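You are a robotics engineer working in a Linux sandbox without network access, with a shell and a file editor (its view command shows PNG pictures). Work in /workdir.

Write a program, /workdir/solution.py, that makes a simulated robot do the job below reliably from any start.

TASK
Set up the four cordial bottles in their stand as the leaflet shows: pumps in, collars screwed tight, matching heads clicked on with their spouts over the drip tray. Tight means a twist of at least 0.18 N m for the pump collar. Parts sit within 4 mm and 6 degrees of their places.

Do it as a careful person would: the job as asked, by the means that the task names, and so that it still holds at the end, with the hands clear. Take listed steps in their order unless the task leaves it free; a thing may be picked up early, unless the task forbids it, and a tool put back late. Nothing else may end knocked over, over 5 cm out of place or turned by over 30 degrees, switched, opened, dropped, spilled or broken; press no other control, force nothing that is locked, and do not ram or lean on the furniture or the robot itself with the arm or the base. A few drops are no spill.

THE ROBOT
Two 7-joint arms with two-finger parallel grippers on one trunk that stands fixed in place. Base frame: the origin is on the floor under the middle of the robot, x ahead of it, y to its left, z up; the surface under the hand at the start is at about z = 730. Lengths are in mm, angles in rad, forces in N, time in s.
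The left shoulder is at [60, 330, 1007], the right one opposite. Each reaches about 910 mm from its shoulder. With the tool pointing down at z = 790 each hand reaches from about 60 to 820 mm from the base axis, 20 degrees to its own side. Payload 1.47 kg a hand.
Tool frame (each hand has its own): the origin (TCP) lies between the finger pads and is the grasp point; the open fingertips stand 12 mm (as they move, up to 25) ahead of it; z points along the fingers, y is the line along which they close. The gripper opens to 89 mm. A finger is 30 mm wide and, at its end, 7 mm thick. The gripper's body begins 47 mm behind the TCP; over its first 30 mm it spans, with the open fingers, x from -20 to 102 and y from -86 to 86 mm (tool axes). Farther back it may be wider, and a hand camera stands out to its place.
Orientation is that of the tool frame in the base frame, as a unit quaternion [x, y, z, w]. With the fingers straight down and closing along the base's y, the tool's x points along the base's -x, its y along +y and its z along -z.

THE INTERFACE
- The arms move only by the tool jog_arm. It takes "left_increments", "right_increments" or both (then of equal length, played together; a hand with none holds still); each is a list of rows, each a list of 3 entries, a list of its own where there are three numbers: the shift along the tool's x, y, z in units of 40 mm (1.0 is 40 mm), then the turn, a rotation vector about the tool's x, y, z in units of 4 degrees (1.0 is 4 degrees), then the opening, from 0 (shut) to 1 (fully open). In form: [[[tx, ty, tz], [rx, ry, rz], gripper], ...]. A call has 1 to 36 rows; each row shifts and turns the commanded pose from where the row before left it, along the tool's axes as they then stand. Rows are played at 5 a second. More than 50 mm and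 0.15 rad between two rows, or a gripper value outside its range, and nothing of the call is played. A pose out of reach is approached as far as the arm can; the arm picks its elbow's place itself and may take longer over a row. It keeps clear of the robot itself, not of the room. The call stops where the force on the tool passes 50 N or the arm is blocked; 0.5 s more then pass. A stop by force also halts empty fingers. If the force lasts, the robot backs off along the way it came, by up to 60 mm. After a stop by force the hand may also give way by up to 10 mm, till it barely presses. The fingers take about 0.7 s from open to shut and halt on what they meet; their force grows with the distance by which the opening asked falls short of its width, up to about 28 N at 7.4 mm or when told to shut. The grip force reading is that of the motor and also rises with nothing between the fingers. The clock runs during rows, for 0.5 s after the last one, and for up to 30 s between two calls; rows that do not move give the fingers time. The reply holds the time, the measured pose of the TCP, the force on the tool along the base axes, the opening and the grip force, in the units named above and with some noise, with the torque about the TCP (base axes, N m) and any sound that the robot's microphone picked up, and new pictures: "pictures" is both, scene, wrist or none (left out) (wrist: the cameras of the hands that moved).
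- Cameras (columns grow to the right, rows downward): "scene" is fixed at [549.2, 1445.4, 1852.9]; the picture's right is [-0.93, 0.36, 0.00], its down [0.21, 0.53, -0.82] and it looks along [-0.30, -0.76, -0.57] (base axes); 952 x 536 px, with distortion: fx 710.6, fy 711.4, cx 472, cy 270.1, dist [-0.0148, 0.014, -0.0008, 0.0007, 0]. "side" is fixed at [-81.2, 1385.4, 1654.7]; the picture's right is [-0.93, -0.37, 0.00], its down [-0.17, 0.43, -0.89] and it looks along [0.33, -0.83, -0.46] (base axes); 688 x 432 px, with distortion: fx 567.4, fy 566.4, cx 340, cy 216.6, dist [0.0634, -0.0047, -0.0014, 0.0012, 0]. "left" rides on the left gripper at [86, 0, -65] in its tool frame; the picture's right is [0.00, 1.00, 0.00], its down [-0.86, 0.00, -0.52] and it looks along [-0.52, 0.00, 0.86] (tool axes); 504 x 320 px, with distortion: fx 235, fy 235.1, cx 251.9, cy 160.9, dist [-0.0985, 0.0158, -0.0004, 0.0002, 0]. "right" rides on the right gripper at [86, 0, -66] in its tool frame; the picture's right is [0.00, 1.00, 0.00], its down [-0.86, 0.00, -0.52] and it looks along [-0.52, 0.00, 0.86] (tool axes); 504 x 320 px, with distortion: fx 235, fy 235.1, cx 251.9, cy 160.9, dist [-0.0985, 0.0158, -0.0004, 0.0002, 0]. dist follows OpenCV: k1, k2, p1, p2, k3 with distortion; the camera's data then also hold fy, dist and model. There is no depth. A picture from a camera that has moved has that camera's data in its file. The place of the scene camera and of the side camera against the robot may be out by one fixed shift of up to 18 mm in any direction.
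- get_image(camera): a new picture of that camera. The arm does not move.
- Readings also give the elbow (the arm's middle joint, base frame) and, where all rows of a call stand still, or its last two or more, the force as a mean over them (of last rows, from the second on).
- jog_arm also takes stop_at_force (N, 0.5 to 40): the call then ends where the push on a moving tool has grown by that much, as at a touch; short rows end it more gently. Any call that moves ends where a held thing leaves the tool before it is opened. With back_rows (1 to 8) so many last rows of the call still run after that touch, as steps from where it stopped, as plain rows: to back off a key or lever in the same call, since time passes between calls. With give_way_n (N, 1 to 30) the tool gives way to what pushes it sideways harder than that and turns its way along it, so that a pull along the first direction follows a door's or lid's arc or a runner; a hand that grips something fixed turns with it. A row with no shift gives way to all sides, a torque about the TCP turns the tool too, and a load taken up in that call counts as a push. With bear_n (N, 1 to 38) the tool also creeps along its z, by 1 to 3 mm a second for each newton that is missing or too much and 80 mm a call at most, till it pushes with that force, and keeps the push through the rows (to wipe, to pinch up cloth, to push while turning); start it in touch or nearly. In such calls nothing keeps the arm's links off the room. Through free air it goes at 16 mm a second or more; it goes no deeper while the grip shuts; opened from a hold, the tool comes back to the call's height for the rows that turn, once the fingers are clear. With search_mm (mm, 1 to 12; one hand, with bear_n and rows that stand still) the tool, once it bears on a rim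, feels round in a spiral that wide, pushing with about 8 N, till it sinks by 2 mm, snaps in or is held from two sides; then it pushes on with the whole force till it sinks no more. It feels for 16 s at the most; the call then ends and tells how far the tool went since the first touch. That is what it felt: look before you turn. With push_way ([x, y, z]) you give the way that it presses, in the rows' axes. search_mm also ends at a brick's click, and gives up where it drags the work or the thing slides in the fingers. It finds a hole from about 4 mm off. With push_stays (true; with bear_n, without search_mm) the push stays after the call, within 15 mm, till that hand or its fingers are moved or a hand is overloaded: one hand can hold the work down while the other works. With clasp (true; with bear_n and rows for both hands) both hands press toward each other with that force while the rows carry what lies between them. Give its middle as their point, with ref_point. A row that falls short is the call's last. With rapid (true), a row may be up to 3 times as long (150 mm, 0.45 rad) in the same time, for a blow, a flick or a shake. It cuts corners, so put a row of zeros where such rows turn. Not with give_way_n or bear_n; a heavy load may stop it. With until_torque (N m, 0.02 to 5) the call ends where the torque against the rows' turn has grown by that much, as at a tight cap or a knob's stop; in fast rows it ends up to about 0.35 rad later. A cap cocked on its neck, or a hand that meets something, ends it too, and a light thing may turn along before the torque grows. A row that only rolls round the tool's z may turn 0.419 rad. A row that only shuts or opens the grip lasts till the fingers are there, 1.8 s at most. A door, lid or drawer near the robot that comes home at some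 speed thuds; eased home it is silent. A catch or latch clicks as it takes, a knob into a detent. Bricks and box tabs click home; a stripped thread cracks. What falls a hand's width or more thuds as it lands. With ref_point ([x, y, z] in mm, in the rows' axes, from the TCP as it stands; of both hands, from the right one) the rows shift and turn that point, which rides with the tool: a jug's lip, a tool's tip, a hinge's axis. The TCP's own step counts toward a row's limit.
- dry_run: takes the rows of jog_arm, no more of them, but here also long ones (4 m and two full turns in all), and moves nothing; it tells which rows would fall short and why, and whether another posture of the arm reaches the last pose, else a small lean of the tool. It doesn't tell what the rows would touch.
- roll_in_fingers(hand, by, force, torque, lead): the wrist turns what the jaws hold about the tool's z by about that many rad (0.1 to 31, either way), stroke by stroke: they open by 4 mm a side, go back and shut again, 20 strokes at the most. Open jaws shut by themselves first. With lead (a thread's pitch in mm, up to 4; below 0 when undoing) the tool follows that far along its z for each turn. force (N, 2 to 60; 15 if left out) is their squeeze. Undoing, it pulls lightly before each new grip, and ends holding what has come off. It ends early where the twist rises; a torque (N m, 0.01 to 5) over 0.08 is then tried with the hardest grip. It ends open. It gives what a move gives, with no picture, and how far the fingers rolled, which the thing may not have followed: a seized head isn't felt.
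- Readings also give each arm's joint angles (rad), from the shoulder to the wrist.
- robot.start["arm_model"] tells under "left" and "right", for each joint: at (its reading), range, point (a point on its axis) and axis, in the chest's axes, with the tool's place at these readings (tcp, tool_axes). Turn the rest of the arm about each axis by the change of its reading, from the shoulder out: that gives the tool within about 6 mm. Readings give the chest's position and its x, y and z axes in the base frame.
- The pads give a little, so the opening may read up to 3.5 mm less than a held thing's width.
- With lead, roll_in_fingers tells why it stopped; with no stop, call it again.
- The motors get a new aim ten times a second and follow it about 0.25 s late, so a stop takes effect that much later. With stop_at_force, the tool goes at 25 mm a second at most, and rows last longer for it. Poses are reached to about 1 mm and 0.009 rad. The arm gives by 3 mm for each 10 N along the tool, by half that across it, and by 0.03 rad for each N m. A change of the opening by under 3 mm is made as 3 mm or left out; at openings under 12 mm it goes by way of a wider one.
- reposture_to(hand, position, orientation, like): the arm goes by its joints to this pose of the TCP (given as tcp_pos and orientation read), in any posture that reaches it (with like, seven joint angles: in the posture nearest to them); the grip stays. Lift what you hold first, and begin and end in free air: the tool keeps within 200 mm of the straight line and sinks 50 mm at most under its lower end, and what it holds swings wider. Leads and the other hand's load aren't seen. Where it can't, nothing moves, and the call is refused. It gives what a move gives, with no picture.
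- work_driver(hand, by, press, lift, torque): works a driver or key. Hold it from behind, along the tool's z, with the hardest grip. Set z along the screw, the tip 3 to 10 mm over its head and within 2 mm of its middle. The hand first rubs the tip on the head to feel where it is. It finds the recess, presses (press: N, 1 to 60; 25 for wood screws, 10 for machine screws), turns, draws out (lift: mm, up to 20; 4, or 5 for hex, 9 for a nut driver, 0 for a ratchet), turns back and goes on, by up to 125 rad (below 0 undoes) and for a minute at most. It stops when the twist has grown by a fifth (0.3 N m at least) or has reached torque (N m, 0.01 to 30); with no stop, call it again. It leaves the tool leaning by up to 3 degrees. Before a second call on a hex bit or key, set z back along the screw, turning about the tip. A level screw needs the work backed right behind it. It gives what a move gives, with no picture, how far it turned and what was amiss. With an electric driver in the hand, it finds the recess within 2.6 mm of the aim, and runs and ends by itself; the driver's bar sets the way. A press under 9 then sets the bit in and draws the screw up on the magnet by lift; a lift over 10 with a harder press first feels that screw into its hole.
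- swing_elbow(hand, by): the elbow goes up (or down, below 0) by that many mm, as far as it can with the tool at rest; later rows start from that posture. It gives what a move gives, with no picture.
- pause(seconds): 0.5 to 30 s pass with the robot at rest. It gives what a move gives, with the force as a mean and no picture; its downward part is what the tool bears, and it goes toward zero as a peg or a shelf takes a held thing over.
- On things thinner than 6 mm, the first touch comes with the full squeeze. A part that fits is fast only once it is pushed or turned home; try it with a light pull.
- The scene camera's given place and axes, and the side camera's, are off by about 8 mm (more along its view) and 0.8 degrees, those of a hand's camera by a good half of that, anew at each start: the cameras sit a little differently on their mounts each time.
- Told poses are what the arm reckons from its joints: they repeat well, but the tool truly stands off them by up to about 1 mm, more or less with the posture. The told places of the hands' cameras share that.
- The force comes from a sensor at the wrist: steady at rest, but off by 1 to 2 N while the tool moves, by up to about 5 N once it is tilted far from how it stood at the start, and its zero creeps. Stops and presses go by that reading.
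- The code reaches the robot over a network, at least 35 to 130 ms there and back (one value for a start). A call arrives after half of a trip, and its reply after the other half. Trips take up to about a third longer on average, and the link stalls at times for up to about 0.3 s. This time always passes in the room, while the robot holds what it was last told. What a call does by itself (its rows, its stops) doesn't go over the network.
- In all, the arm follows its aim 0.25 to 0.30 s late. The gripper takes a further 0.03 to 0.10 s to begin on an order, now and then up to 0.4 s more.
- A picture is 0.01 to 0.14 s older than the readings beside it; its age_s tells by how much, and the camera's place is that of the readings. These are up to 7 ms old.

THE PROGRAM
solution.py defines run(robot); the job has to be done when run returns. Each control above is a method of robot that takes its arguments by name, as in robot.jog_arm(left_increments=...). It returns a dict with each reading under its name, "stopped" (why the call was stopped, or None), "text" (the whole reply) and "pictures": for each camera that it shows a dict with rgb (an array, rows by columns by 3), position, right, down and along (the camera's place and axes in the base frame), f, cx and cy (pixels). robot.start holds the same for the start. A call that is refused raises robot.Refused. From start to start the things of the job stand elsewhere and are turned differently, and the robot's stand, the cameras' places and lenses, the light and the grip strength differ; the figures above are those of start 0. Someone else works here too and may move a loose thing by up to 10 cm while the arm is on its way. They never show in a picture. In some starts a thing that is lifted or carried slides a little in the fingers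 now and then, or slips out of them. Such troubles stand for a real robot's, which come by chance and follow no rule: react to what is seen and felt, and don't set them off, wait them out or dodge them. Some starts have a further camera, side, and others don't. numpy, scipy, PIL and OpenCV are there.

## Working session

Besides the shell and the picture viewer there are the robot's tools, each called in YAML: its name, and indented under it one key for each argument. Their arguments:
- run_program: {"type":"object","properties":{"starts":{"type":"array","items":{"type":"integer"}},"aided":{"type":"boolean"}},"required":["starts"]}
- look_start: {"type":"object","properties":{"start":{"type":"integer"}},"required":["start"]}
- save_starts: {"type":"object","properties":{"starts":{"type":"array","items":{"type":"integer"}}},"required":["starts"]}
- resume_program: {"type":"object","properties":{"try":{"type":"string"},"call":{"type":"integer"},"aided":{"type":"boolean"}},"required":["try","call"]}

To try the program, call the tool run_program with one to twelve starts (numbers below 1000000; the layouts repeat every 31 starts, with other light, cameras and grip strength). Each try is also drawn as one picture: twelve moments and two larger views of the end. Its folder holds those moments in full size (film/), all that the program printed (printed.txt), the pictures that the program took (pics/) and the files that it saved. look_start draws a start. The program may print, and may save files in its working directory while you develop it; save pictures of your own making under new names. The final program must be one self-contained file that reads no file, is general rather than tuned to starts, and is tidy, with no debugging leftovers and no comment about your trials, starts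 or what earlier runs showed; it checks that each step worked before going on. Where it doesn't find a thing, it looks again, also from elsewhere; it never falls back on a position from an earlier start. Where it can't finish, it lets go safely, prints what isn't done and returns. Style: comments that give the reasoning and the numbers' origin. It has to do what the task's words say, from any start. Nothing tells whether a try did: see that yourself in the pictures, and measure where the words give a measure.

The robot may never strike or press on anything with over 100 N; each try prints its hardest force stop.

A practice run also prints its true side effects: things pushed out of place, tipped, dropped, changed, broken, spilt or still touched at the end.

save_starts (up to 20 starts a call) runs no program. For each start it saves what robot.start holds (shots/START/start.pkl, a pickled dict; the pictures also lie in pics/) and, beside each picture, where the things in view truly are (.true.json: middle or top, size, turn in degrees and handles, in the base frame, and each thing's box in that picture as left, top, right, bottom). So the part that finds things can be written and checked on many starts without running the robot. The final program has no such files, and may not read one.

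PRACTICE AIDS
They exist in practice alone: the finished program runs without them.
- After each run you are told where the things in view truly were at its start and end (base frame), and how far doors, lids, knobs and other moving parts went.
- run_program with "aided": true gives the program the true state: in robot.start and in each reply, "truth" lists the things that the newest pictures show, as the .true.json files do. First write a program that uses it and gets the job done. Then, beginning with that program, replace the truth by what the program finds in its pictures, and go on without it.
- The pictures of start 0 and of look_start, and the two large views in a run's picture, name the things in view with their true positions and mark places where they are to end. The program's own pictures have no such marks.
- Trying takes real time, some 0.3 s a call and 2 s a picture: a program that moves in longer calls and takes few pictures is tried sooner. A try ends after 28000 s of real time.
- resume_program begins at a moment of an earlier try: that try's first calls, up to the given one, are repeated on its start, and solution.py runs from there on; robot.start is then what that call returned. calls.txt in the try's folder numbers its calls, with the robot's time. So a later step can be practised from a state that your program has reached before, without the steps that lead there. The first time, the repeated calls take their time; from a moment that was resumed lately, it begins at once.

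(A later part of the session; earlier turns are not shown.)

```bash
cd /workdir && cat src/p3_arm.py
```

```text
# ---------------------------------------------------------------- the arms

OPEN, EMPTY = 89.0, 3.0     # the full opening, and less than the thinnest part's width
TOUCH = 6                   # N; the reading is off by up to 2 while the arm moves


class Mishap(Exception):
    """A step did not go as expected. After a new look round it can be tried again."""


class Refusal(Mishap):
    """The robot would not make a move."""


class Arm:
    def __init__(self, robot, readings, side):
        self.robot, self.readings, self.side = robot, readings, side
        model = robot.start["arm_model"][side]
        chest = shift(*readings["chest position"])
        chest[:3, :3] = np.transpose(readings["chest axes"])
        self.zero, self.limits = np.array(model["at"]), np.array(model["range"])
        self.pivots = apply(chest, np.array(model["point"]))
        self.axes = model["axis"] / norm(model["axis"])[:, None] @ chest[:3, :3].T
        self.tool = chest @ shift(*model["tcp"])
        self.tool[:3, :3] @= Rotation.from_matrix(np.transpose(model["tool_axes"])).as_matrix()
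        self.opening = OPEN                 # as last asked for
        self.load = self.grasp = None       # the held thing, and how it was taken
        self.hold = None                    # its pose in the tool frame
        self.mount = self.gain = None       # the camera's pose there, and its white balance

    @property
    def pose(self):
        pose = shift(*self.read("tcp_pos"))
        pose[:3, :3] = Rotation.from_quat(self.read("orientation")).as_matrix()
        return pose

    @property
    def width(self):
        return float(self.read("gripper_width"))

    def read(self, name):
        return np.array(self.readings[f"{self.side}_{name}"])

    def call(self, control, **arguments):
        try:
            reply = getattr(self.robot, control)(**arguments)
        except self.robot.Refused as refusal:
            raise Refusal(f"the {self.side} arm refused a move: {refusal}") from refusal
        self.readings.update(reply)
        if self.load and (self.width < EMPTY or "left the tool" in (reply["stopped"] or "")):
            lost, self.load.pose, self.load = self.load.name, None, None
            raise Mishap(f"the {lost} has slipped out of the fingers")
        if self.load:
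            self.load.pose = self.pose @ self.hold
        return reply

    def jog(self, pose, pace=0.1, **options):
        """A straight line, turning by `pace` rad a row at most. It is reckoned from the measured
        pose, so a move that goes on the way the last one went also takes out the joints' slack."""
        move = to_step(inv(self.pose) @ pose)
        count = int(max(norm(move[:3]) / 20, norm(move[3:]) / pace)) + 1
        step, twist = move[:3] / count, move[3:] / count
        rows = [[(Rotation.from_rotvec(-twist * done).apply(step) / 40).tolist(),
                 (np.degrees(twist) / 4).tolist(), self.opening / OPEN] for done in range(count)]
        return self.call("jog_arm", **{f"{self.side}_increments": rows}, **options)

    def grip(self, opening):
        self.opening = min(float(opening), OPEN)
        self.jog(self.pose)

    def swing(self, pose, joints, splits=3):
        """Go by the joints. The robot refuses a swing that tips a load on the way;
        its two halves tip it less, and a short piece can be jogged."""
        try:
            reply = self.call("reposture_to", hand=self.side, position=pose[:3, 3].tolist(),
                              orientation=Rotation.from_matrix(pose[:3, :3]).as_quat().tolist(),
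                              like=joints.tolist()) if splits >= 0 else self.jog(pose)
        except Refusal:
            if splits < 0:
                raise
            middle = (self.read("joint angles") + joints) / 2
            self.swing(self.forward(middle[None])[0][0], middle, splits - 1)
            return self.swing(pose, joints, splits - 1)
        if reply["stopped"]:
            raise Mishap(f"the {self.side} arm was stopped on its way: {reply['stopped']}")

    def snapshot(self):
        """A picture, and the hand as it stood then."""
        return self.jog(self.pose, pictures="wrist")["pictures"][self.side], self.hand()

    def hand(self):
        return Thing("hand", hand_shape(round(self.width)), pose=self.pose)

    def forward(self, joints):
        """For rows of joint angles the tool's pose, and each joint's point and axis."""
        pose, pivots, axes = np.tile(np.eye(4), (len(joints), 1, 1)), [], []
        for angle, pivot, axis in zip((joints - self.zero).T[..., None, None], self.pivots, self.axes):
            pivots.append(apply(pose, pivot[None])[:, 0])
            axes.append(pose[:, :3, :3] @ axis)
            twist = np.zeros((4, 4))
            twist[:3] = np.c_[np.cross(np.eye(3), axis), np.cross(pivot, axis)]
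            pose = pose @ (np.eye(4) + np.sin(angle) * twist + (1 - np.cos(angle)) * (twist @ twist))
        return pose @ self.tool, np.stack(pivots, 1), np.stack(axes, 1)

    def solve(self, poses, margin=1.0):
        """Joint angles for the poses, and which are in reach with a margin for corrections.
        The third joint stays at zero: that keeps the elbow high and away from the trunk."""
        poses = np.array(poses)
        joints = np.tile([0, 0.1, 0, 1.5, 0, 1.2, 0.0], (len(poses), 1))
        wanted = poses[:, :3, 3] - 200 * poses[:, :3, 2] - self.pivots[0]
        now = self.forward(joints[:1])[0][0, :3, 3] - self.pivots[0]
        joints[:, 0] = (np.arctan2(wanted[:, 1], wanted[:, 0]) - np.arctan2(now[1], now[0])) * self.axes[0, 2]
        free = [0, 1, 3, 4, 5]
        for _ in range(16):
            tool, pivots, axes = self.forward(joints)
            slope = np.dstack([np.cross(axes, tool[:, None, :3, 3] - pivots) / 300,
                               np.cross(axes, tool[:, None, :3, 2])])[:, free]
            miss = np.hstack([(poses - tool)[:, :3, 3] / 300, (poses - tool)[:, :3, 2]])
            step = np.linalg.solve(slope @ np.swapaxes(slope, 1, 2) + 1e-3 * np.eye(5), slope @ miss[..., None])
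            joints[:, free] += np.clip(step[..., 0], -0.3, 0.3)
        joints[:, 6] = np.arctan2((np.cross(tool[:, :3, 0], poses[:, :3, 0]) * axes[:, 6]).sum(1),
                                  (tool[:, :3, 0] * poses[:, :3, 0]).sum(1))
        stretch = norm(pivots[:, 5] - pivots[:, 0])
        slack = norm(pivots[:, 3] - pivots[:, 0]) + norm(pivots[:, 5] - pivots[:, 3]) - stretch
        spare = np.minimum(joints - self.limits[:, 0], self.limits[:, 1] - joints).min(1)
        # Neither at a joint's end, nor stretched out straight, nor folded against the robot.
        return joints, (norm(miss) < 1e-3) & (spare > 0.15 * margin) & (slack > 8 * margin) \
            & (stretch > 215 + 15 * margin) & (pivots[:, 5, 0] > 170 + 20 * margin)


# ---------------------------------------------------------------- the scene

COLOURS = ("teal", "green", "red", "yellow")    # the leaflet's order: mint, lime, cherry, lemon
# Things agree with their pictures by 0.35 to 0.7, in glare or shadow by 0.25. The best
# look-alike on the whole table stays under 0.25, the best at a given place under 0.15.
SEEN, THERE = 0.28, 0.19


def tool_at(x, y, z, yaw, lean=0.0):
    """A tool pose; with a lean above zero the fingers point away from the camera's side."""
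    return shift(x, y, z) @ turn("z", yaw) @ turn("y", -lean) @ DOWN


# Poses above everything on the table that show all of it in reach, from three sides.
LOOKOUTS = {"left": [(400, 120, 1080, 0, -10), (500, 230, 1070, 270), (480, 200, 1080, 90),
                     (400, 420, 1090, 345, -10)],
            "right": [(480, -130, 1060, 270), (480, -180, 1060, 90), (480, -450, 1050, 90),
                      (540, -330, 1050, 30, -10), (400, -420, 1070, 15, -12)]}


class Scene:
    """What is known of the table, and moving and looking about in it."""

    def __init__(self, robot):
        readings = dict(robot.start)
        self.arms = [Arm(robot, readings, side) for side in ("left", "right")]
        self.stand, self.rack = Thing("stand", STAND, "brown"), Thing("pump rack", RACK, "edge")
        self.bottles = {c: Thing(f"{c} bottle", BOTTLE, c) for c in COLOURS}
        self.pumps = [Thing("pump", PUMP, "white") for _ in COLOURS]
        self.collars = [Thing("collar", COLLAR, "black") for _ in COLOURS]
        self.heads = {c: Thing(f"{c} head", HEAD, c) for c in COLOURS}
        self.leaflet = Thing("leaflet", LEAFLET, "white")
        self.things = [self.stand, self.rack, self.leaflet,
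                       *self.bottles.values(), *self.pumps, *self.heads.values(), *self.collars]

    def other_arm(self, arm):
        return self.arms[arm is self.arms[0]]

    def holder(self, thing):
        return next((arm for arm in self.arms if arm.load is thing), None)

    def known(self, *but):
        return [thing for thing in self.things if thing.pose is not None and thing not in but]

    def riders(self, thing):
        return [rider for rider in self.known() if rider.base is thing]

    def move(self, thing, pose):
        """Note a thing's new pose; what sits on it goes along."""
        for rider in self.riders(thing):
            rider.pose = pose @ inv(thing.pose) @ rider.pose
        thing.pose = pose

    # ---- keeping clear

    def obstacles(self, arm):
        return self.known(arm.load) + [self.other_arm(arm).hand()]

    @staticmethod
    def gaps(points, obstacles, far=40.0):
        """For each row of points, its least distance to the obstacles, up to `far`."""
        flat = points.reshape(-1, 3)
        least, low, high = np.full(len(flat), far), flat.min(0) - far, flat.max(0) + far
        for thing in obstacles:
            corners = apply(thing.pose, thing.shape.points)
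            if (corners.min(0) < high).all() and (corners.max(0) > low).all():
                local = apply(inv(thing.pose), flat)
                near = ((local > thing.shape.low - far) & (local < thing.shape.high + far)).all(1)
                least[near] = np.minimum(least[near], thing.shape.gap(local[near]))
        return least.reshape(points.shape[:-1]).min(-1)

    def clearance(self, arm, joints, width, obstacles):
        """The room round the hand and the forearm (55 thick from its middle) in these
        postures. The mats' height is known well, so the fingertips may come closer to it.
        Far to the side of the things there may be a wall."""
        tool, pivots, _ = arm.forward(joints)
        hand = apply(tool, hand_shape(round(width)).skin)
        forearm = np.hstack([np.linspace(pivots[:, 3], pivots[:, 5], 8, axis=1), pivots[:, 5:],
                             apply(tool, np.array([(0, 0, -200), (0, 0, -245)]))])
        sides = [-350, 350] + [thing.middle[1] for thing in self.known()]
        return np.min([self.gaps(hand, obstacles), 4 * (hand[..., 2].min(1) - MAT - 2),
                       self.gaps(forearm, obstacles, 95.0) - 55, forearm[..., 2].min(1) - MAT - 55,
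                       forearm[..., 1].min(1) - min(sides) + 150, max(sides) + 150 - forearm[..., 1].max(1)], 0)

    def room(self, arm, joints):
        """The room round the arm as it is now, and round its load."""
        obstacles = self.obstacles(arm)
        room = self.clearance(arm, joints, arm.width, obstacles)
        if arm.load:
            load = apply(arm.forward(joints)[0] @ arm.hold, arm.load.shape.skin)
            room = np.min([room, self.gaps(load, obstacles), load[..., 2].min(1) - MAT], 0)
        return room

    @staticmethod
    def hidden(point, eyes, obstacles):
        return np.max([thing.nearness(point, eyes, 3) for thing in obstacles], 0) > 1

    def route(self, arm, target, cramped):
        """Postures to swing through, if any. Swings keep 15 mm clear, except near the two ends,
        and going sideways low down costs extra, since things there may have been moved."""
        poses = [target]
        for end in (arm.pose, target):
            inward = (arm.pivots[0] - end[:3, 3]) * (1, 1, 0)
            poses += [raised(raised(end, back, inward / norm(inward)), rise) for back in (0, 60, 130)
                      for rise in np.unique(np.clip(1100 - end[2, 3], 0, (60, 130, 220)))]
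            if cramped:
                poses += [raised(end, far, -end[:3, 2]) for far in (30, 80)]
                poses += [shift(*aside) @ end for far, rise in ((30, 30), (70, 10), (70, 70))
                          for aside in ring(far, rise)[::4]]
        joints, reached = arm.solve(poses, 0.3)
        if not reached[0]:
            raise Mishap(f"a pose is out of the {arm.side} arm's reach")
        nodes = np.vstack([arm.read("joint angles"), joints[reached]])
        marks = hand_shape(round(arm.width)).points[::40]
        if arm.load:
            marks = np.vstack([marks, apply(arm.hold, arm.load.shape.points[::20])])

        def trail(a, b, count):
            return apply(arm.forward(np.linspace(nodes[a], nodes[b], count))[0], marks)

        def cost(a, b):
            points = trail(a, b, 9)
            sideways = norm(np.diff(points[..., :2], axis=0)).mean(1)
            low = ramp(points[..., 2].min(1), 930, 860)
            return 40 + 30 * abs(nodes[a] - nodes[b]).max() + norm(np.diff(points, axis=0)).mean(1).sum() \
                + 1.5 * sideways @ (low[1:] + low[:-1])

        def free(a, b):
            length = norm(np.diff(trail(a, b, 9), axis=0)).max(1).sum()
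            gone = np.linspace(0, length, int(length / 12) + 3)
            needed = np.minimum(15, np.minimum(spare[a] + 0.1 * gone, spare[b] + 0.1 * gone[::-1]))
            return (self.room(arm, np.linspace(nodes[a], nodes[b], len(gone))) > needed).all()

        spare = np.r_[np.minimum(self.room(arm, nodes[:2]) - 3, 6), np.full(len(nodes), 7 if cramped else 15)]
        queue, closed = [(0.0, [0])], set()
        while queue:
            spent, path = heapq.heappop(queue)
            if path[-1] in closed or len(path) > 1 and not free(*path[-2:]):
                continue
            if path[-1] == 1:
                return list(nodes[path])
            closed.add(path[-1])
            for node in set(range(len(nodes))) - closed:
                heapq.heappush(queue, (spent + cost(path[-1], node), path + [node]))
        return []

    def travel(self, arm, target):
        """On a wide swing the robot may choose another posture than the one that was checked.
        So the swings are cut short, and the way is planned anew if that happens all the same."""
        for _ in range(4):
            path = self.route(arm, target, False) or self.route(arm, target, True)
            if not path:
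                break
            steps = np.vstack([np.linspace(a, b, int(abs(a - b)[1:6].max() / 0.8) + 2)[1:]
                               for a, b in itertools.pairwise(path)])
            for pose, joints in zip(arm.forward(steps)[0], steps[:-1]):
                arm.swing(pose, joints)
                if abs(arm.read("joint angles") - joints).max() > 0.5:
                    break
            else:
                return arm.swing(target, steps[-1])
        arm.jog(raised(arm.pose, 30), stop_at_force=TOUCH)      # higher up it may find one next time
        raise Mishap(f"the {arm.side} arm has no free way")

    def park(self, arm):
        """Wait at the last lookout, on the arm's own side."""
        home = tool_at(*LOOKOUTS[arm.side][-1])
        if norm(arm.pose[:3, 3] - home[:3, 3]) > 10:
            self.travel(arm, home)

    # ---- looking

    def view(self, arm, pressed=False):
        """A new view. What the hand holds is checked in it, and then masked out."""
        picture, hand = arm.snapshot()
        view = View(picture, hand.pose @ arm.mount, [hand], arm.gain)
        if arm.load:
            self.check_hold(arm, view, pressed)
            view = View(picture, view.pose, [hand, arm.load], arm.gain)
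        return view

    def check_hold(self, arm, view, pressed):
        """Between flat pads a part mostly stays as it is. It may also slide and, once it has been
        `pressed` on something, swivel. The greater the change, the clearer the picture has to be."""
        part = arm.load
        frame, others = part.pose @ arm.grasp.frame, self.obstacles(arm)

        def changed(x, z, swivel=0):
            return shift(*arm.pose[:3, :3] @ (x, 0, z)) @ frame @ turn("y", swivel) @ inv(arm.grasp.frame)

        slides = [(0, z) for z in (3, -3, 6, -6, 9, -9, 13, 18)] + [(x, 0) for x in (3, -3, 6, -6)]
        cases = [(doubt, (1, 0.2, 0, 0, 0, 0.02), pose)
                 for doubt, pose in zip((0, 0.05), (part.pose, *spun(part, [view], 40)))]
        cases += [(0.03 + 0.01 * abs(x) + 0.006 * abs(z), (0.7, 0.2, 0.7, 0, 0, 0.02), changed(x, z))
                  for x, z in slides]
        cases += [(0.15, (2, 0.2, 2, 0, 0.1, 0.1), changed(0, z, swivel))
                  for z in (0, -5) for swivel in (0, -12, 12) if pressed]
        best, score = part, 0.2
        for doubt, sigma, pose in cases:
            if score + doubt < 0.65:        # no picture matches better than that
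                guess = fitted(part.at(pose), [view], frame, sigma, others, 4 * max(sigma[0], 1))
                if (merit := matched(guess, [view], others) - doubt) > score:
                    best, score = guess, merit
        dev_hold(arm, view, part, best, others)  #DEV
        part.pose, arm.hold = best.pose, inv(arm.pose) @ best.pose

    def look_at(self, arm, point, like, apart, pressed):
        """A view of a point of the things `apart`, with the hand turned as nearly as it can be like
        the given pose. The load stays above all that is in the stand, which may have been moved."""
        turns = [shift(*-like[:3, 3]) @ like]
        turns += [tool_at(0, 0, 0, yaw, lean) for yaw in range(0, 360, 30) for lean in (0, -30)]
        options = list(itertools.product(turns, range(140, 400, 30)))
        poses = np.array([shift(*point) @ turned_by @ shift(*-(arm.mount @ (0, -0.2 * far, far, 1))[:3])
                          for turned_by, far in options])
        joints, reached = arm.solve(poses)
        eyes = (poses @ arm.mount)[:, :3, 3]
        cost = np.array([far + 100 * norm(to_step(inv(like) @ turned_by)[3:]) for turned_by, far in options])
        cost += 300 * (self.hidden(point, eyes, self.known(arm.load, *apart)) | (eyes[:, 2] < point[2] + 100))
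        top = max(2 * thing.middle[2] - thing.lowest for thing in [self.stand] + self.riders(self.stand))
        cost += 300 * (apply(poses @ arm.hold, arm.load.shape.points)[..., 2].min(1) < top + 3)
        cost[~reached | (self.room(arm, joints) < 15)] = np.inf
        if cost.min() == np.inf:
            raise Mishap(f"the {arm.side} hand finds no place to look from")
        self.travel(arm, poses[cost.argmin()])
        return self.view(arm, pressed)

    def tour(self, arm):
        """Views from the arm's lookouts. The first tour also calibrates the camera,
        for which the fingers are shown at several openings."""
        shots, widths = [], []
        for lookout, opening in zip(LOOKOUTS[arm.side], (20, 50, OPEN, OPEN, OPEN)):
            self.travel(arm, tool_at(*lookout))
            if not arm.load:
                arm.grip(opening)
            picture, hand = arm.snapshot()
            shots.append((picture, [hand, arm.load.at(arm.load.pose)] if arm.load else [hand]))
            widths.append(arm.width)

        def views():
            return [View(picture, near[0].pose @ arm.mount, near, arm.gain) for picture, near in shots]

        if arm.mount is None:
            camera = shift(*picture["position"])
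            camera[:3, :3] = Rotation.from_matrix(
                np.transpose([picture[axis] for axis in ("right", "down", "along")])).as_matrix()
            arm.mount = inv(hand.pose) @ camera
            arm.gain = white_balance(views())
            arm.mount = calibrate([View(shot[0], arm.mount, [], arm.gain) for shot in shots], widths, arm.mount)
        return views()

    def look_further(self, views):
        """Views from four more places, chosen to show what the things have hidden of the table."""
        points = np.insert(GRID[15:160:6, 35:-40:6], 2, MAT + 10, -1).reshape(-1, 3)

        def shown(camera, points):      # in the picture, ahead of the fingers and not far off
            x, y, z = apply(inv(camera), points).T
            return (abs(x) < 0.9 * z) & (-0.6 * z < y) & (y < 0) & (z < 520) \
                & ~self.hidden(camera[:3, 3], points, self.known())

        count, more = np.sum([shown(view.pose, points) for view in views], 0), []
        points, count = points[count < 2], count[count < 2]
        for arm in self.arms:
            poses = np.array([tool_at(x, arm.pivots[0, 1] + y, 1040, yaw, -10) for x in (380, 520, 660)
                              for y in (-200, 0, 200) for yaw in range(0, 360, 60)])
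            joints, reached = arm.solve(poses)
            poses = poses[reached & (self.room(arm, joints) > 30)]
            shows = np.array([shown(pose @ arm.mount, points) for pose in poses])
            for _ in range(min(len(poses), 2)):
                best = np.argmax(shows @ 0.3 ** count * np.random.uniform(0.5, 1, len(poses)))  # anew each time
                count += shows[best]
                self.travel(arm, poses[best])
                more.append(self.view(arm))
            self.park(arm)
        return more

    def survey(self):
        """Look over the whole table, check each thing's place and search for the missing."""
        first = self.stand.pose is None
        self.park(self.arms[1])
        tours = {arm: self.tour(arm) for arm in self.arms}
        views = sum(tours.values(), [])
        for things in [self.things[:2], self.things[:2], self.things] if first else []:
            self.take_stock(things, views)
            for arm, tour in tours.items() if self.known(self.leaflet) else ():
                arm.mount = true_up(tour, self.known(self.leaflet), arm.mount)
        self.take_stock(self.things, views)
        if len(self.known()) < len(self.things):
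            views += self.look_further(views)
            self.take_stock(self.things, views)
        return views

    def take_stock(self, things, views):
        for thing in things:
            loose = thing.base is not self.stand and not self.holder(thing)
            if thing.pose is not None and loose and not self.refit(thing, views, close=False):
                if len(RESTS[thing.shape]) > 1:
                    thing.pose = thing.base = None
                elif not self.find(thing, views) and thing is self.stand:
                    raise Mishap("the stand is not to be seen")
        for thing in things:
            if thing.pose is None:
                self.find(thing, views)

    def appraise(self, thing, start, views, close):
        """Fit a thing and what sits on it, from the pose `start` on; gives (agreement, pose).
        Close views come from one side only, so they must be clear to change how a part lies."""
        riders = self.riders(thing)
        others = self.known(thing, *riders, *(arm.load for arm in self.arms))

        def group(pose):
            return [thing.at(pose)] + [rider.at(pose @ inv(thing.pose) @ rider.pose) for rider in riders]

        def slid(sigma, reach, pose=start):
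            sights = [(view, group(pose)) for view in views]
            return fit(sights, shift(*thing.at(pose).middle), sigma, others, reach) @ pose

        def judged(measure, pose):
            moved = group(pose)
            return measure(moved, views, others + moved)

        if thing.base:      # it has a mm or two of play
            cases = [(doubt, slid((1.5, 1.5, 0, 0, 0, 0.03), 4, pose))
                     for doubt, pose in zip((0, 0.06), (start, *spun(thing, views)))]
        elif len(RESTS[thing.shape]) == 1:      # a wide search can slip along a thing whose ends don't show
            cases = [(doubt, slid((10, 10, 0, 0, 0, 0.1), reach)) for doubt, reach in ((0, 2), (0.02, 8), (0.06, 20))]
        else:               # close up, glare can bleach out a colour; a collar's two ends look much the same
            cases = [(doubt, slid((15, 15, 0, 0, 0, 0.3), reach)) for doubt, reach in ((0, 8), (0.03, 2)) if close]
            cases.append((0.1, settle(thing.at(start), views, others).pose))
            if close and thing.shape is COLLAR:
                upset = thing.at(start @ shift(z=COLLAR.high[2]) @ turn("y", 180))
                cases.append((0.06, settle(upset, views, others).pose))
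            if start is thing.pose and max(judged(matched, pose) for _, pose in cases) < 0.5:
                # A shadow may have drawn the fit aside, so it is also begun from all round.
                cases += [(0.14, settle(thing.at(shift(*aside) @ start), views, others, 8 if close else 2).pose)
                          for aside in ring(5, 0)[::5]]
        _, pose = max(cases, key=lambda case: len(cases) > 1 and judged(matched, case[1]) - case[0])
        if close: dev_fit("refit", thing, thing.at(pose), judged(agreement, pose), views, others)  #DEV
        return judged(agreement, pose), pose

    def refit(self, thing, views, close=True):
        """Correct a thing's pose, if the views bear out that it is about there."""
        score, pose = self.appraise(thing, thing.pose, views, close)
        if there := score > (THERE if close and thing is not self.stand else SEEN):
            self.move(thing, pose)
        return there

    def find(self, thing, views):
        """Search the rack, then the table and, for what may have fallen, the stand."""
        riders = self.riders(thing)
        others = self.known(thing, *riders)
        twins = [other for other in others if other.shape is thing.shape]

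        def best(found):
            return max([(0, None)] + [
                (score, pose) for score, pose in found
                if all(norm(thing.at(pose).middle - twin.middle) > 22 for twin in twins)], key=lambda f: f[0])

        score = 0
        if thing.shape is PUMP and self.rack.pose is not None:
            slots = [thing.at(self.rack.pose @ shift(x, 0, 8)) for x in SLOT_X]
            score, pose = best((agreement(slot, views, others), slot.pose) for slot in slots)
            thing.base = self.rack if score > SEEN else None
        for lift in (0, TRAY - 3, POCKET_RIM - 3) if len(RESTS[thing.shape]) > 1 else (0,):
            if score <= SEEN:
                starts = search(thing, riders, views, others, 4 if thing.shape is COLLAR else 1, lift)
                score, pose = best(self.appraise(thing, start, views, False) for start in starts)
                score -= 0.12 * (thing.shape is PUMP)       # a mat's edge can pass for a lying pump
        if score > SEEN:
            self.move(thing, pose)
        return score > SEEN
```

```bash
cd /workdir && cat src/p4_hands.py
```

```text
# ---------------------------------------------------------------- grasping

# The tool's pose in the part's frame; `frame` has y across the pads and z along the part.
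Grasp = collections.namedtuple("Grasp", "cost width pose frame by_foot")
# The tool's pose on a part, and the direction that it comes from and leaves in.
Stance = collections.namedtuple("Stance", "cost arm grasp tool way", defaults=[None] * 4)
NO_STANCE = Stance(np.inf)

# Bands that the pads can take: frame, width, lower and upper end, turns of the hand.
# Parts that lie the wrong way up are taken by the foot, which leaves their top to the other hand.
FOOT = turn("y", 180)
BANDS = {BOTTLE: [(shift(), 52, 85, 114, [0]), (shift(), 52, 62, 91, [0])],
         PUMP: [(shift(), 15, 127, 142, [0]), (FOOT, 16.6, -117, -88, [0])],
         COLLAR: [(shift(), 35.6, 5, 19, [0]), (FOOT, 35.6, -8, 0, [0])],
         HEAD: [(shift(), 25.6, 11, 25, range(10, 360, 20)), (FOOT, 21.5, -7, 0, range(0, 360, 30))],
         STAND: [(shift(y=POCKET_Y), 16, 40, 56, [90, 270]),        # the wall between two pockets, or an end
                 *((shift(x, POCKET_Y), 79, 30, 56, [0, 180]) for x in (-130, 130))],
         RACK: [(shift(), 30, 112, 130, [0])]}
ALIKE = {BOTTLE: 90, PUMP: 20, COLLAR: 15, HEAD: 360, STAND: 360, RACK: 180}    # turns that change nothing
DEPTH = {BOTTLE: 40, PUMP: 122, COLLAR: 48, HEAD: 11}       # from first overlap to the seat
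GAPE = 16           # how much wider than a part the fingers open
HOVER = 65


def cheapest(stances):
    return min(stances, key=lambda stance: stance.cost, default=NO_STANCE)


@functools.lru_cache(None)
def grasps(shape):
    """Ways to hold a shape, plainest first. The hand may lean about the line that it closes
    along, or stand back; the pads' lowest corner never passes the band's lower end."""
    found = []
    for rank, (origin, width, low, high, spins) in enumerate(BANDS[shape]):
        by_foot, half = origin is FOOT, (high - low) / 2
        for spin, lean, back in itertools.product(spins, (0, -15, 15, -30, 30, -45, -60, -75, -90),
                                                  (0,) if by_foot else (0, 3, 6)):
            sine, cosine = np.sin(np.radians(lean)), np.cos(np.radians(lean))
            x = (14.6 - half) * sine        # a pad is 29.2 wide and ends 1.4 short of the tip
            height = low + max(half, half * cosine + (14.6 - abs(x)) * abs(sine))
            frame = origin @ shift(z=height) @ turn("z", spin)
            pose = frame @ tool_at(0, 0, 0, 0, lean) @ shift(-x, 0, 1.4 + half - back - tip_of(width))
            cost = max(lean / 3, -lean / 5) + 1.5 * back + 6 * rank + (shape is HEAD) * (spin % 180 - 90) ** 2 / 150
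            in_pockets = shape is STAND and rank == 0       # which its model leaves out
            if in_pockets or hand_shape(round(width + 4)).gap(apply(inv(pose), shape.skin)).min() > 1:
                found.append(Grasp(cost, width, pose, frame, by_foot))
    return sorted(found, key=lambda grasp: grasp.cost)


class Hands(Scene):
    """Taking things, and bringing them into a hold that suits the place they go to."""

    def __init__(self, robot):
        super().__init__(robot)
        self.spots = []     # where parts have stood level, so that another can be set there

    def stance(self, arm, grasp, part, pose, rise=HOVER, slanted=False, obstacles=None):
        """The best way to have the hand on a part at that pose, with a straight way of
        `rise` to it: from above or, if it may be `slanted`, along the fingers."""
        if obstacles is None:
            obstacles = self.known(part)
        tools = [pose @ turn("z", spin) @ grasp.pose for spin in range(0, 360, ALIKE[part.shape])]
        options = [(tool, UP) for tool in tools if tool[2, 2] < 0.1]
        options += [(tool, -tool[:3, 2]) for tool in tools if slanted and -0.99 < tool[2, 2] < 0.1]
        if not options:
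            return NO_STANCE
        poses = np.array([[raised(tool, h, way) for h in np.linspace(0, rise, 5)] for tool, way in options])
        joints, reached = arm.solve(poses.reshape(-1, 4, 4))
        joints = joints.reshape(-1, 5, 7)
        usable = np.flatnonzero(reached.reshape(-1, 5).all(1) & (np.ptp(joints[..., 6], axis=1) < 1))
        room = np.full(len(options), 12.0)
        for level in range(5):
            if len(usable):
                room[usable] = np.minimum(
                    room[usable], self.clearance(arm, joints[usable, level], min(grasp.width + GAPE, OPEN), obstacles))
                usable = usable[room[usable] > 2.5]
        top = part.at(pose).middle + 0.4 * part.shape.high[2] * max(pose[2, 2], 0) * UP
        cost = (12 - room) ** 2 / 6 + 0.3 * abs(joints[:, 0, 6]) \
            + 10 * self.hidden(top, (poses[:, 3] @ arm.mount)[:, :3, 3], obstacles)
        return cheapest(Stance(cost[i], arm, grasp, *options[i]) for i in usable)

    def placing(self, arm, grasp, part, goal):
        return NO_STANCE if grasp.by_foot else self.stance(arm, grasp, part, goal, DEPTH[part.shape] + 25)

    def plan(self, part, pose, goal=None, detours=True, limit=np.inf):
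        """How to take a part at that pose so that it gets to the goal most simply: straight
        there, or else by way of the table or of the other hand."""
        best = Stance(limit)
        seated = pose[2, 3] > MAT + 4 and tilt_of(pose) < 10
        rise = max(HOVER, seated * (DEPTH.get(part.shape, 0) + 15))
        for grasp, arm in itertools.product(grasps(part.shape), self.arms):
            if grasp.cost + 60 * grasp.by_foot >= best.cost:
                continue
            stance = self.stance(arm, grasp, part, pose, rise, not seated)
            cost = grasp.cost + stance.cost
            if goal is not None and cost < best.cost:
                detour = 60 if grasp.by_foot else 20 if grasp.pose[2, 2] < -0.4 else np.inf
                cost += min(self.placing(arm, grasp, part, goal).cost, detour if detours else np.inf)
            if cost < best.cost:
                best = stance._replace(cost=cost)
        return best if best.arm else NO_STANCE

    def review(self, part, views):
        """Correct a loose part's pose from close views. It may have been moved between
        them, so the newest one has to bear it out by itself as well."""
        if part.base:
            self.refit(part.base, views)
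        before, group, others = part.middle, [part] + self.riders(part), self.known(*(arm.load for arm in self.arms))
        if not self.refit(part, views) or norm(part.middle - before) > 8 \
                or agreement(group, views[-1:], others) < agreement(group, views, others) / 2:
            raise Mishap(f"the {part.name} is not where it was")

    def take(self, part, stance, review):
        """Close the fingers on a part, looking twice on the way. False if the part
        turns out to lie so differently that the grasp has to be chosen anew."""
        _, arm, grasp, tool, way = stance
        planned, views = part.pose, []
        on_part = inv(planned) @ tool
        arm.grip(grasp.width + GAPE)
        self.travel(arm, raised(tool, HOVER, way))
        for height in (28, 0):
            views.append(self.view(arm))
            review(part, views)
            aim = part.pose @ on_part
            if norm(to_step(inv(tool) @ aim) * (1, 1, 1, 70, 70, 40)) > 8:
                arm.jog(raised(tool, HOVER, way))
                return False
            arm.jog(raised(aim, height, way), stop_at_force=TOUCH)
            if norm((arm.pose - raised(aim, height, way))[:3, 3]) > 3.5:
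                arm.jog(raised(tool, HOVER, way))
                raise Mishap(f"the fingers met something on their way to the {part.name}")
        arm.grip(0)
        if abs(arm.width - grasp.width) > 3:
            arm.grip(0)         # the fingers start late now and then
        if abs(arm.width - grasp.width) > 3:
            arm.grip(max(arm.width, grasp.width) + GAPE)
            arm.jog(raised(aim, HOVER, way))
            raise Mishap(f"the fingers did not close on the {part.name}")
        # The pads have centred and squared the part; in the other ways it is as last seen.
        arm.hold = from_step(to_step(inv(arm.pose) @ aim) * (1, 0, 1, 0, 1, 0)) @ inv(grasp.pose)
        arm.load, arm.grasp, part.base = part, grasp, None
        return True

    @staticmethod
    def let_go(arm, way=UP):
        """Open and draw back till the fingers are clear of the part; a bottle's top is up to 80 above them."""
        bottle, arm.load = arm.load and arm.load.shape is BOTTLE, None
        arm.grip(arm.grasp.width + GAPE)
        arm.jog(raised(arm.pose, 90 if bottle else 40, way))

    def slide(self, thing, goal):
        """Draw the stand, or the rack with its mat, a little way along the table."""
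        for _ in range(3):
            around = self.known(thing, *self.riders(thing))
            stances = (self.stance(arm, grasp, thing, thing.pose) for grasp in grasps(thing.shape)
                       for arm in self.arms if self.stance(arm, grasp, thing, goal, obstacles=around).arm)
            stance = cheapest(itertools.islice((stance for stance in stances if stance.arm), 4))
            if stance.arm:
                self.park(self.other_arm(stance.arm))
                if self.take(thing, stance, self.review):
                    stance.arm.load = None      # it is never lifted
                    stance.arm.jog(goal @ inv(thing.pose) @ stance.arm.pose, stop_at_force=20)
                    self.let_go(stance.arm)
                    self.move(thing, goal)
                    self.survey()
                    return

    def pick(self, part, goal):
        for _ in range(4):
            stance = self.plan(part, part.pose, goal)
            if not stance.arm:
                break
            arm = stance.arm
            self.park(self.other_arm(arm))
            if self.take(part, stance, self.review):
                part.lay = part.pose
                seated = part.pose[2, 3] > MAT + 4 and tilt_of(part.pose) < 10
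                if abs(part.pose[2, :3]).max() > 0.999 and part.lowest < MAT + 2:
                    self.spots.append(np.r_[(part.pose @ (0, 0, part.shape.high[2] / 2, 1))[:2], part.lowest])
                if arm.jog(raised(arm.pose, max(HOVER, seated * (DEPTH[part.shape] + 15)), stance.way))["stopped"]:
                    raise Mishap(f"lifting the {part.name} failed")
                self.view(arm)
                return
        raise Mishap(f"no hand can get at the {part.name}")

    def set_down(self, arm, goal, more=()):
        """Stand the held part on a free spot, or a pump in the rack, or leave it at one of
        `more` poses, so that it can go to the goal from there."""
        part, best = arm.load, NO_STANCE
        if part.shape is PUMP and self.rack.pose is not None:
            base, rise, poses = self.rack, DEPTH[PUMP] + 25, [self.rack.pose @ shift(x, 0, 8) for x in SLOT_X]
        else:
            base, rise, poses = None, HOVER, [shift(*spot) @ turn("z", yaw_of(self.stand.pose) + yaw)
                                              for spot in self.spots for yaw in range(0, ALIKE[part.shape], 45)]
        poses = [pose for pose in poses if self.gaps(apply(pose, part.shape.skin)[None], self.known(part, base)) > 20]
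        for pose in [*poses, *more]:
            if best.cost > 4:
                stance = self.stance(arm, arm.grasp, part, pose, rise)
                if stance.cost < best.cost:
                    onward = min(self.plan(part, pose, goal, False, min(best.cost - stance.cost, 20)).cost, 50)
                    best = cheapest([best, stance._replace(cost=stance.cost + onward)])
        if not best.arm:
            raise Mishap(f"there is no place to set the {part.name} down")
        self.park(self.other_arm(arm))
        self.travel(arm, raised(best.tool, rise))
        self.view(arm)
        tool = best.tool @ inv(arm.grasp.pose) @ inv(arm.hold)
        arm.jog(raised(tool, rise - 20))
        arm.jog(raised(tool, -8), stop_at_force=TOUCH / 2)
        if arm.pose[2, 3] > tool[2, 3] + 15:
            arm.jog(raised(tool, rise))
            raise Mishap(f"something is in the way of setting the {part.name} down")
        self.let_go(arm)
        part.pose, part.base = best.tool @ inv(arm.grasp.pose), base

    def hand_over(self, giver, goal):
        """Hold the part out level between the two arms, for the other hand to take its top."""
        part, taker, best, offer = giver.load, self.other_arm(giver), NO_STANCE, None
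        toward = turn("x", -90 if giver.side == "right" else 90)
        poses = np.array([shift(x, 0, 1040) @ toward @ turn("z", roll) @ inv(giver.hold)
                          for x in (420, 500) for roll in range(0, 360, 30)])
        joints, reached = giver.solve(poses)
        for tool in poses[reached & (self.room(giver, joints) > 15)]:
            obstacles = self.known(part) + [giver.hand().at(tool)]
            for grasp in grasps(part.shape):
                if grasp.cost < min(best.cost, 10) and grasp.pose[2, 2] < -0.99:
                    stance = self.stance(taker, grasp, part, tool @ giver.hold, HOVER, True, obstacles)
                    if grasp.cost + stance.cost < best.cost:
                        best, offer = stance._replace(cost=grasp.cost + stance.cost), tool
        if not best.arm:
            raise Mishap(f"the hands cannot pass the {part.name}")

        def review(part, views):
            others = self.known(part) + [giver.hand()]
            seen = fitted(part, views, shift(*part.middle), [2] * 3 + [0.02] * 3, others)
            dev_fit("offer", part, seen, [agreement(seen, views, others)], views, others)  #DEV
            part.pose = seen.pose

        self.park(taker)
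        self.travel(giver, offer)
        self.view(giver)
        if self.take(part, best._replace(way=-best.tool[:3, 2]), review):
            self.let_go(giver, -giver.pose[:3, 2])
            self.park(giver)
            self.view(taker)

    def fetch(self, part, goal):
        """Get a part into a hand that can set it at the goal, and give the stance for that."""
        for _ in range(8):
            arm = self.holder(part)
            if arm is None:
                self.pick(part, goal)
            elif arm.grasp.by_foot:
                self.hand_over(arm, goal)
            else:
                stance = self.placing(arm, arm.grasp._replace(pose=inv(arm.hold)), part, goal)
                if stance.arm:
                    return stance
                self.set_down(arm, goal)
        raise Mishap(f"the {part.name} could not be got into a good hold")
```

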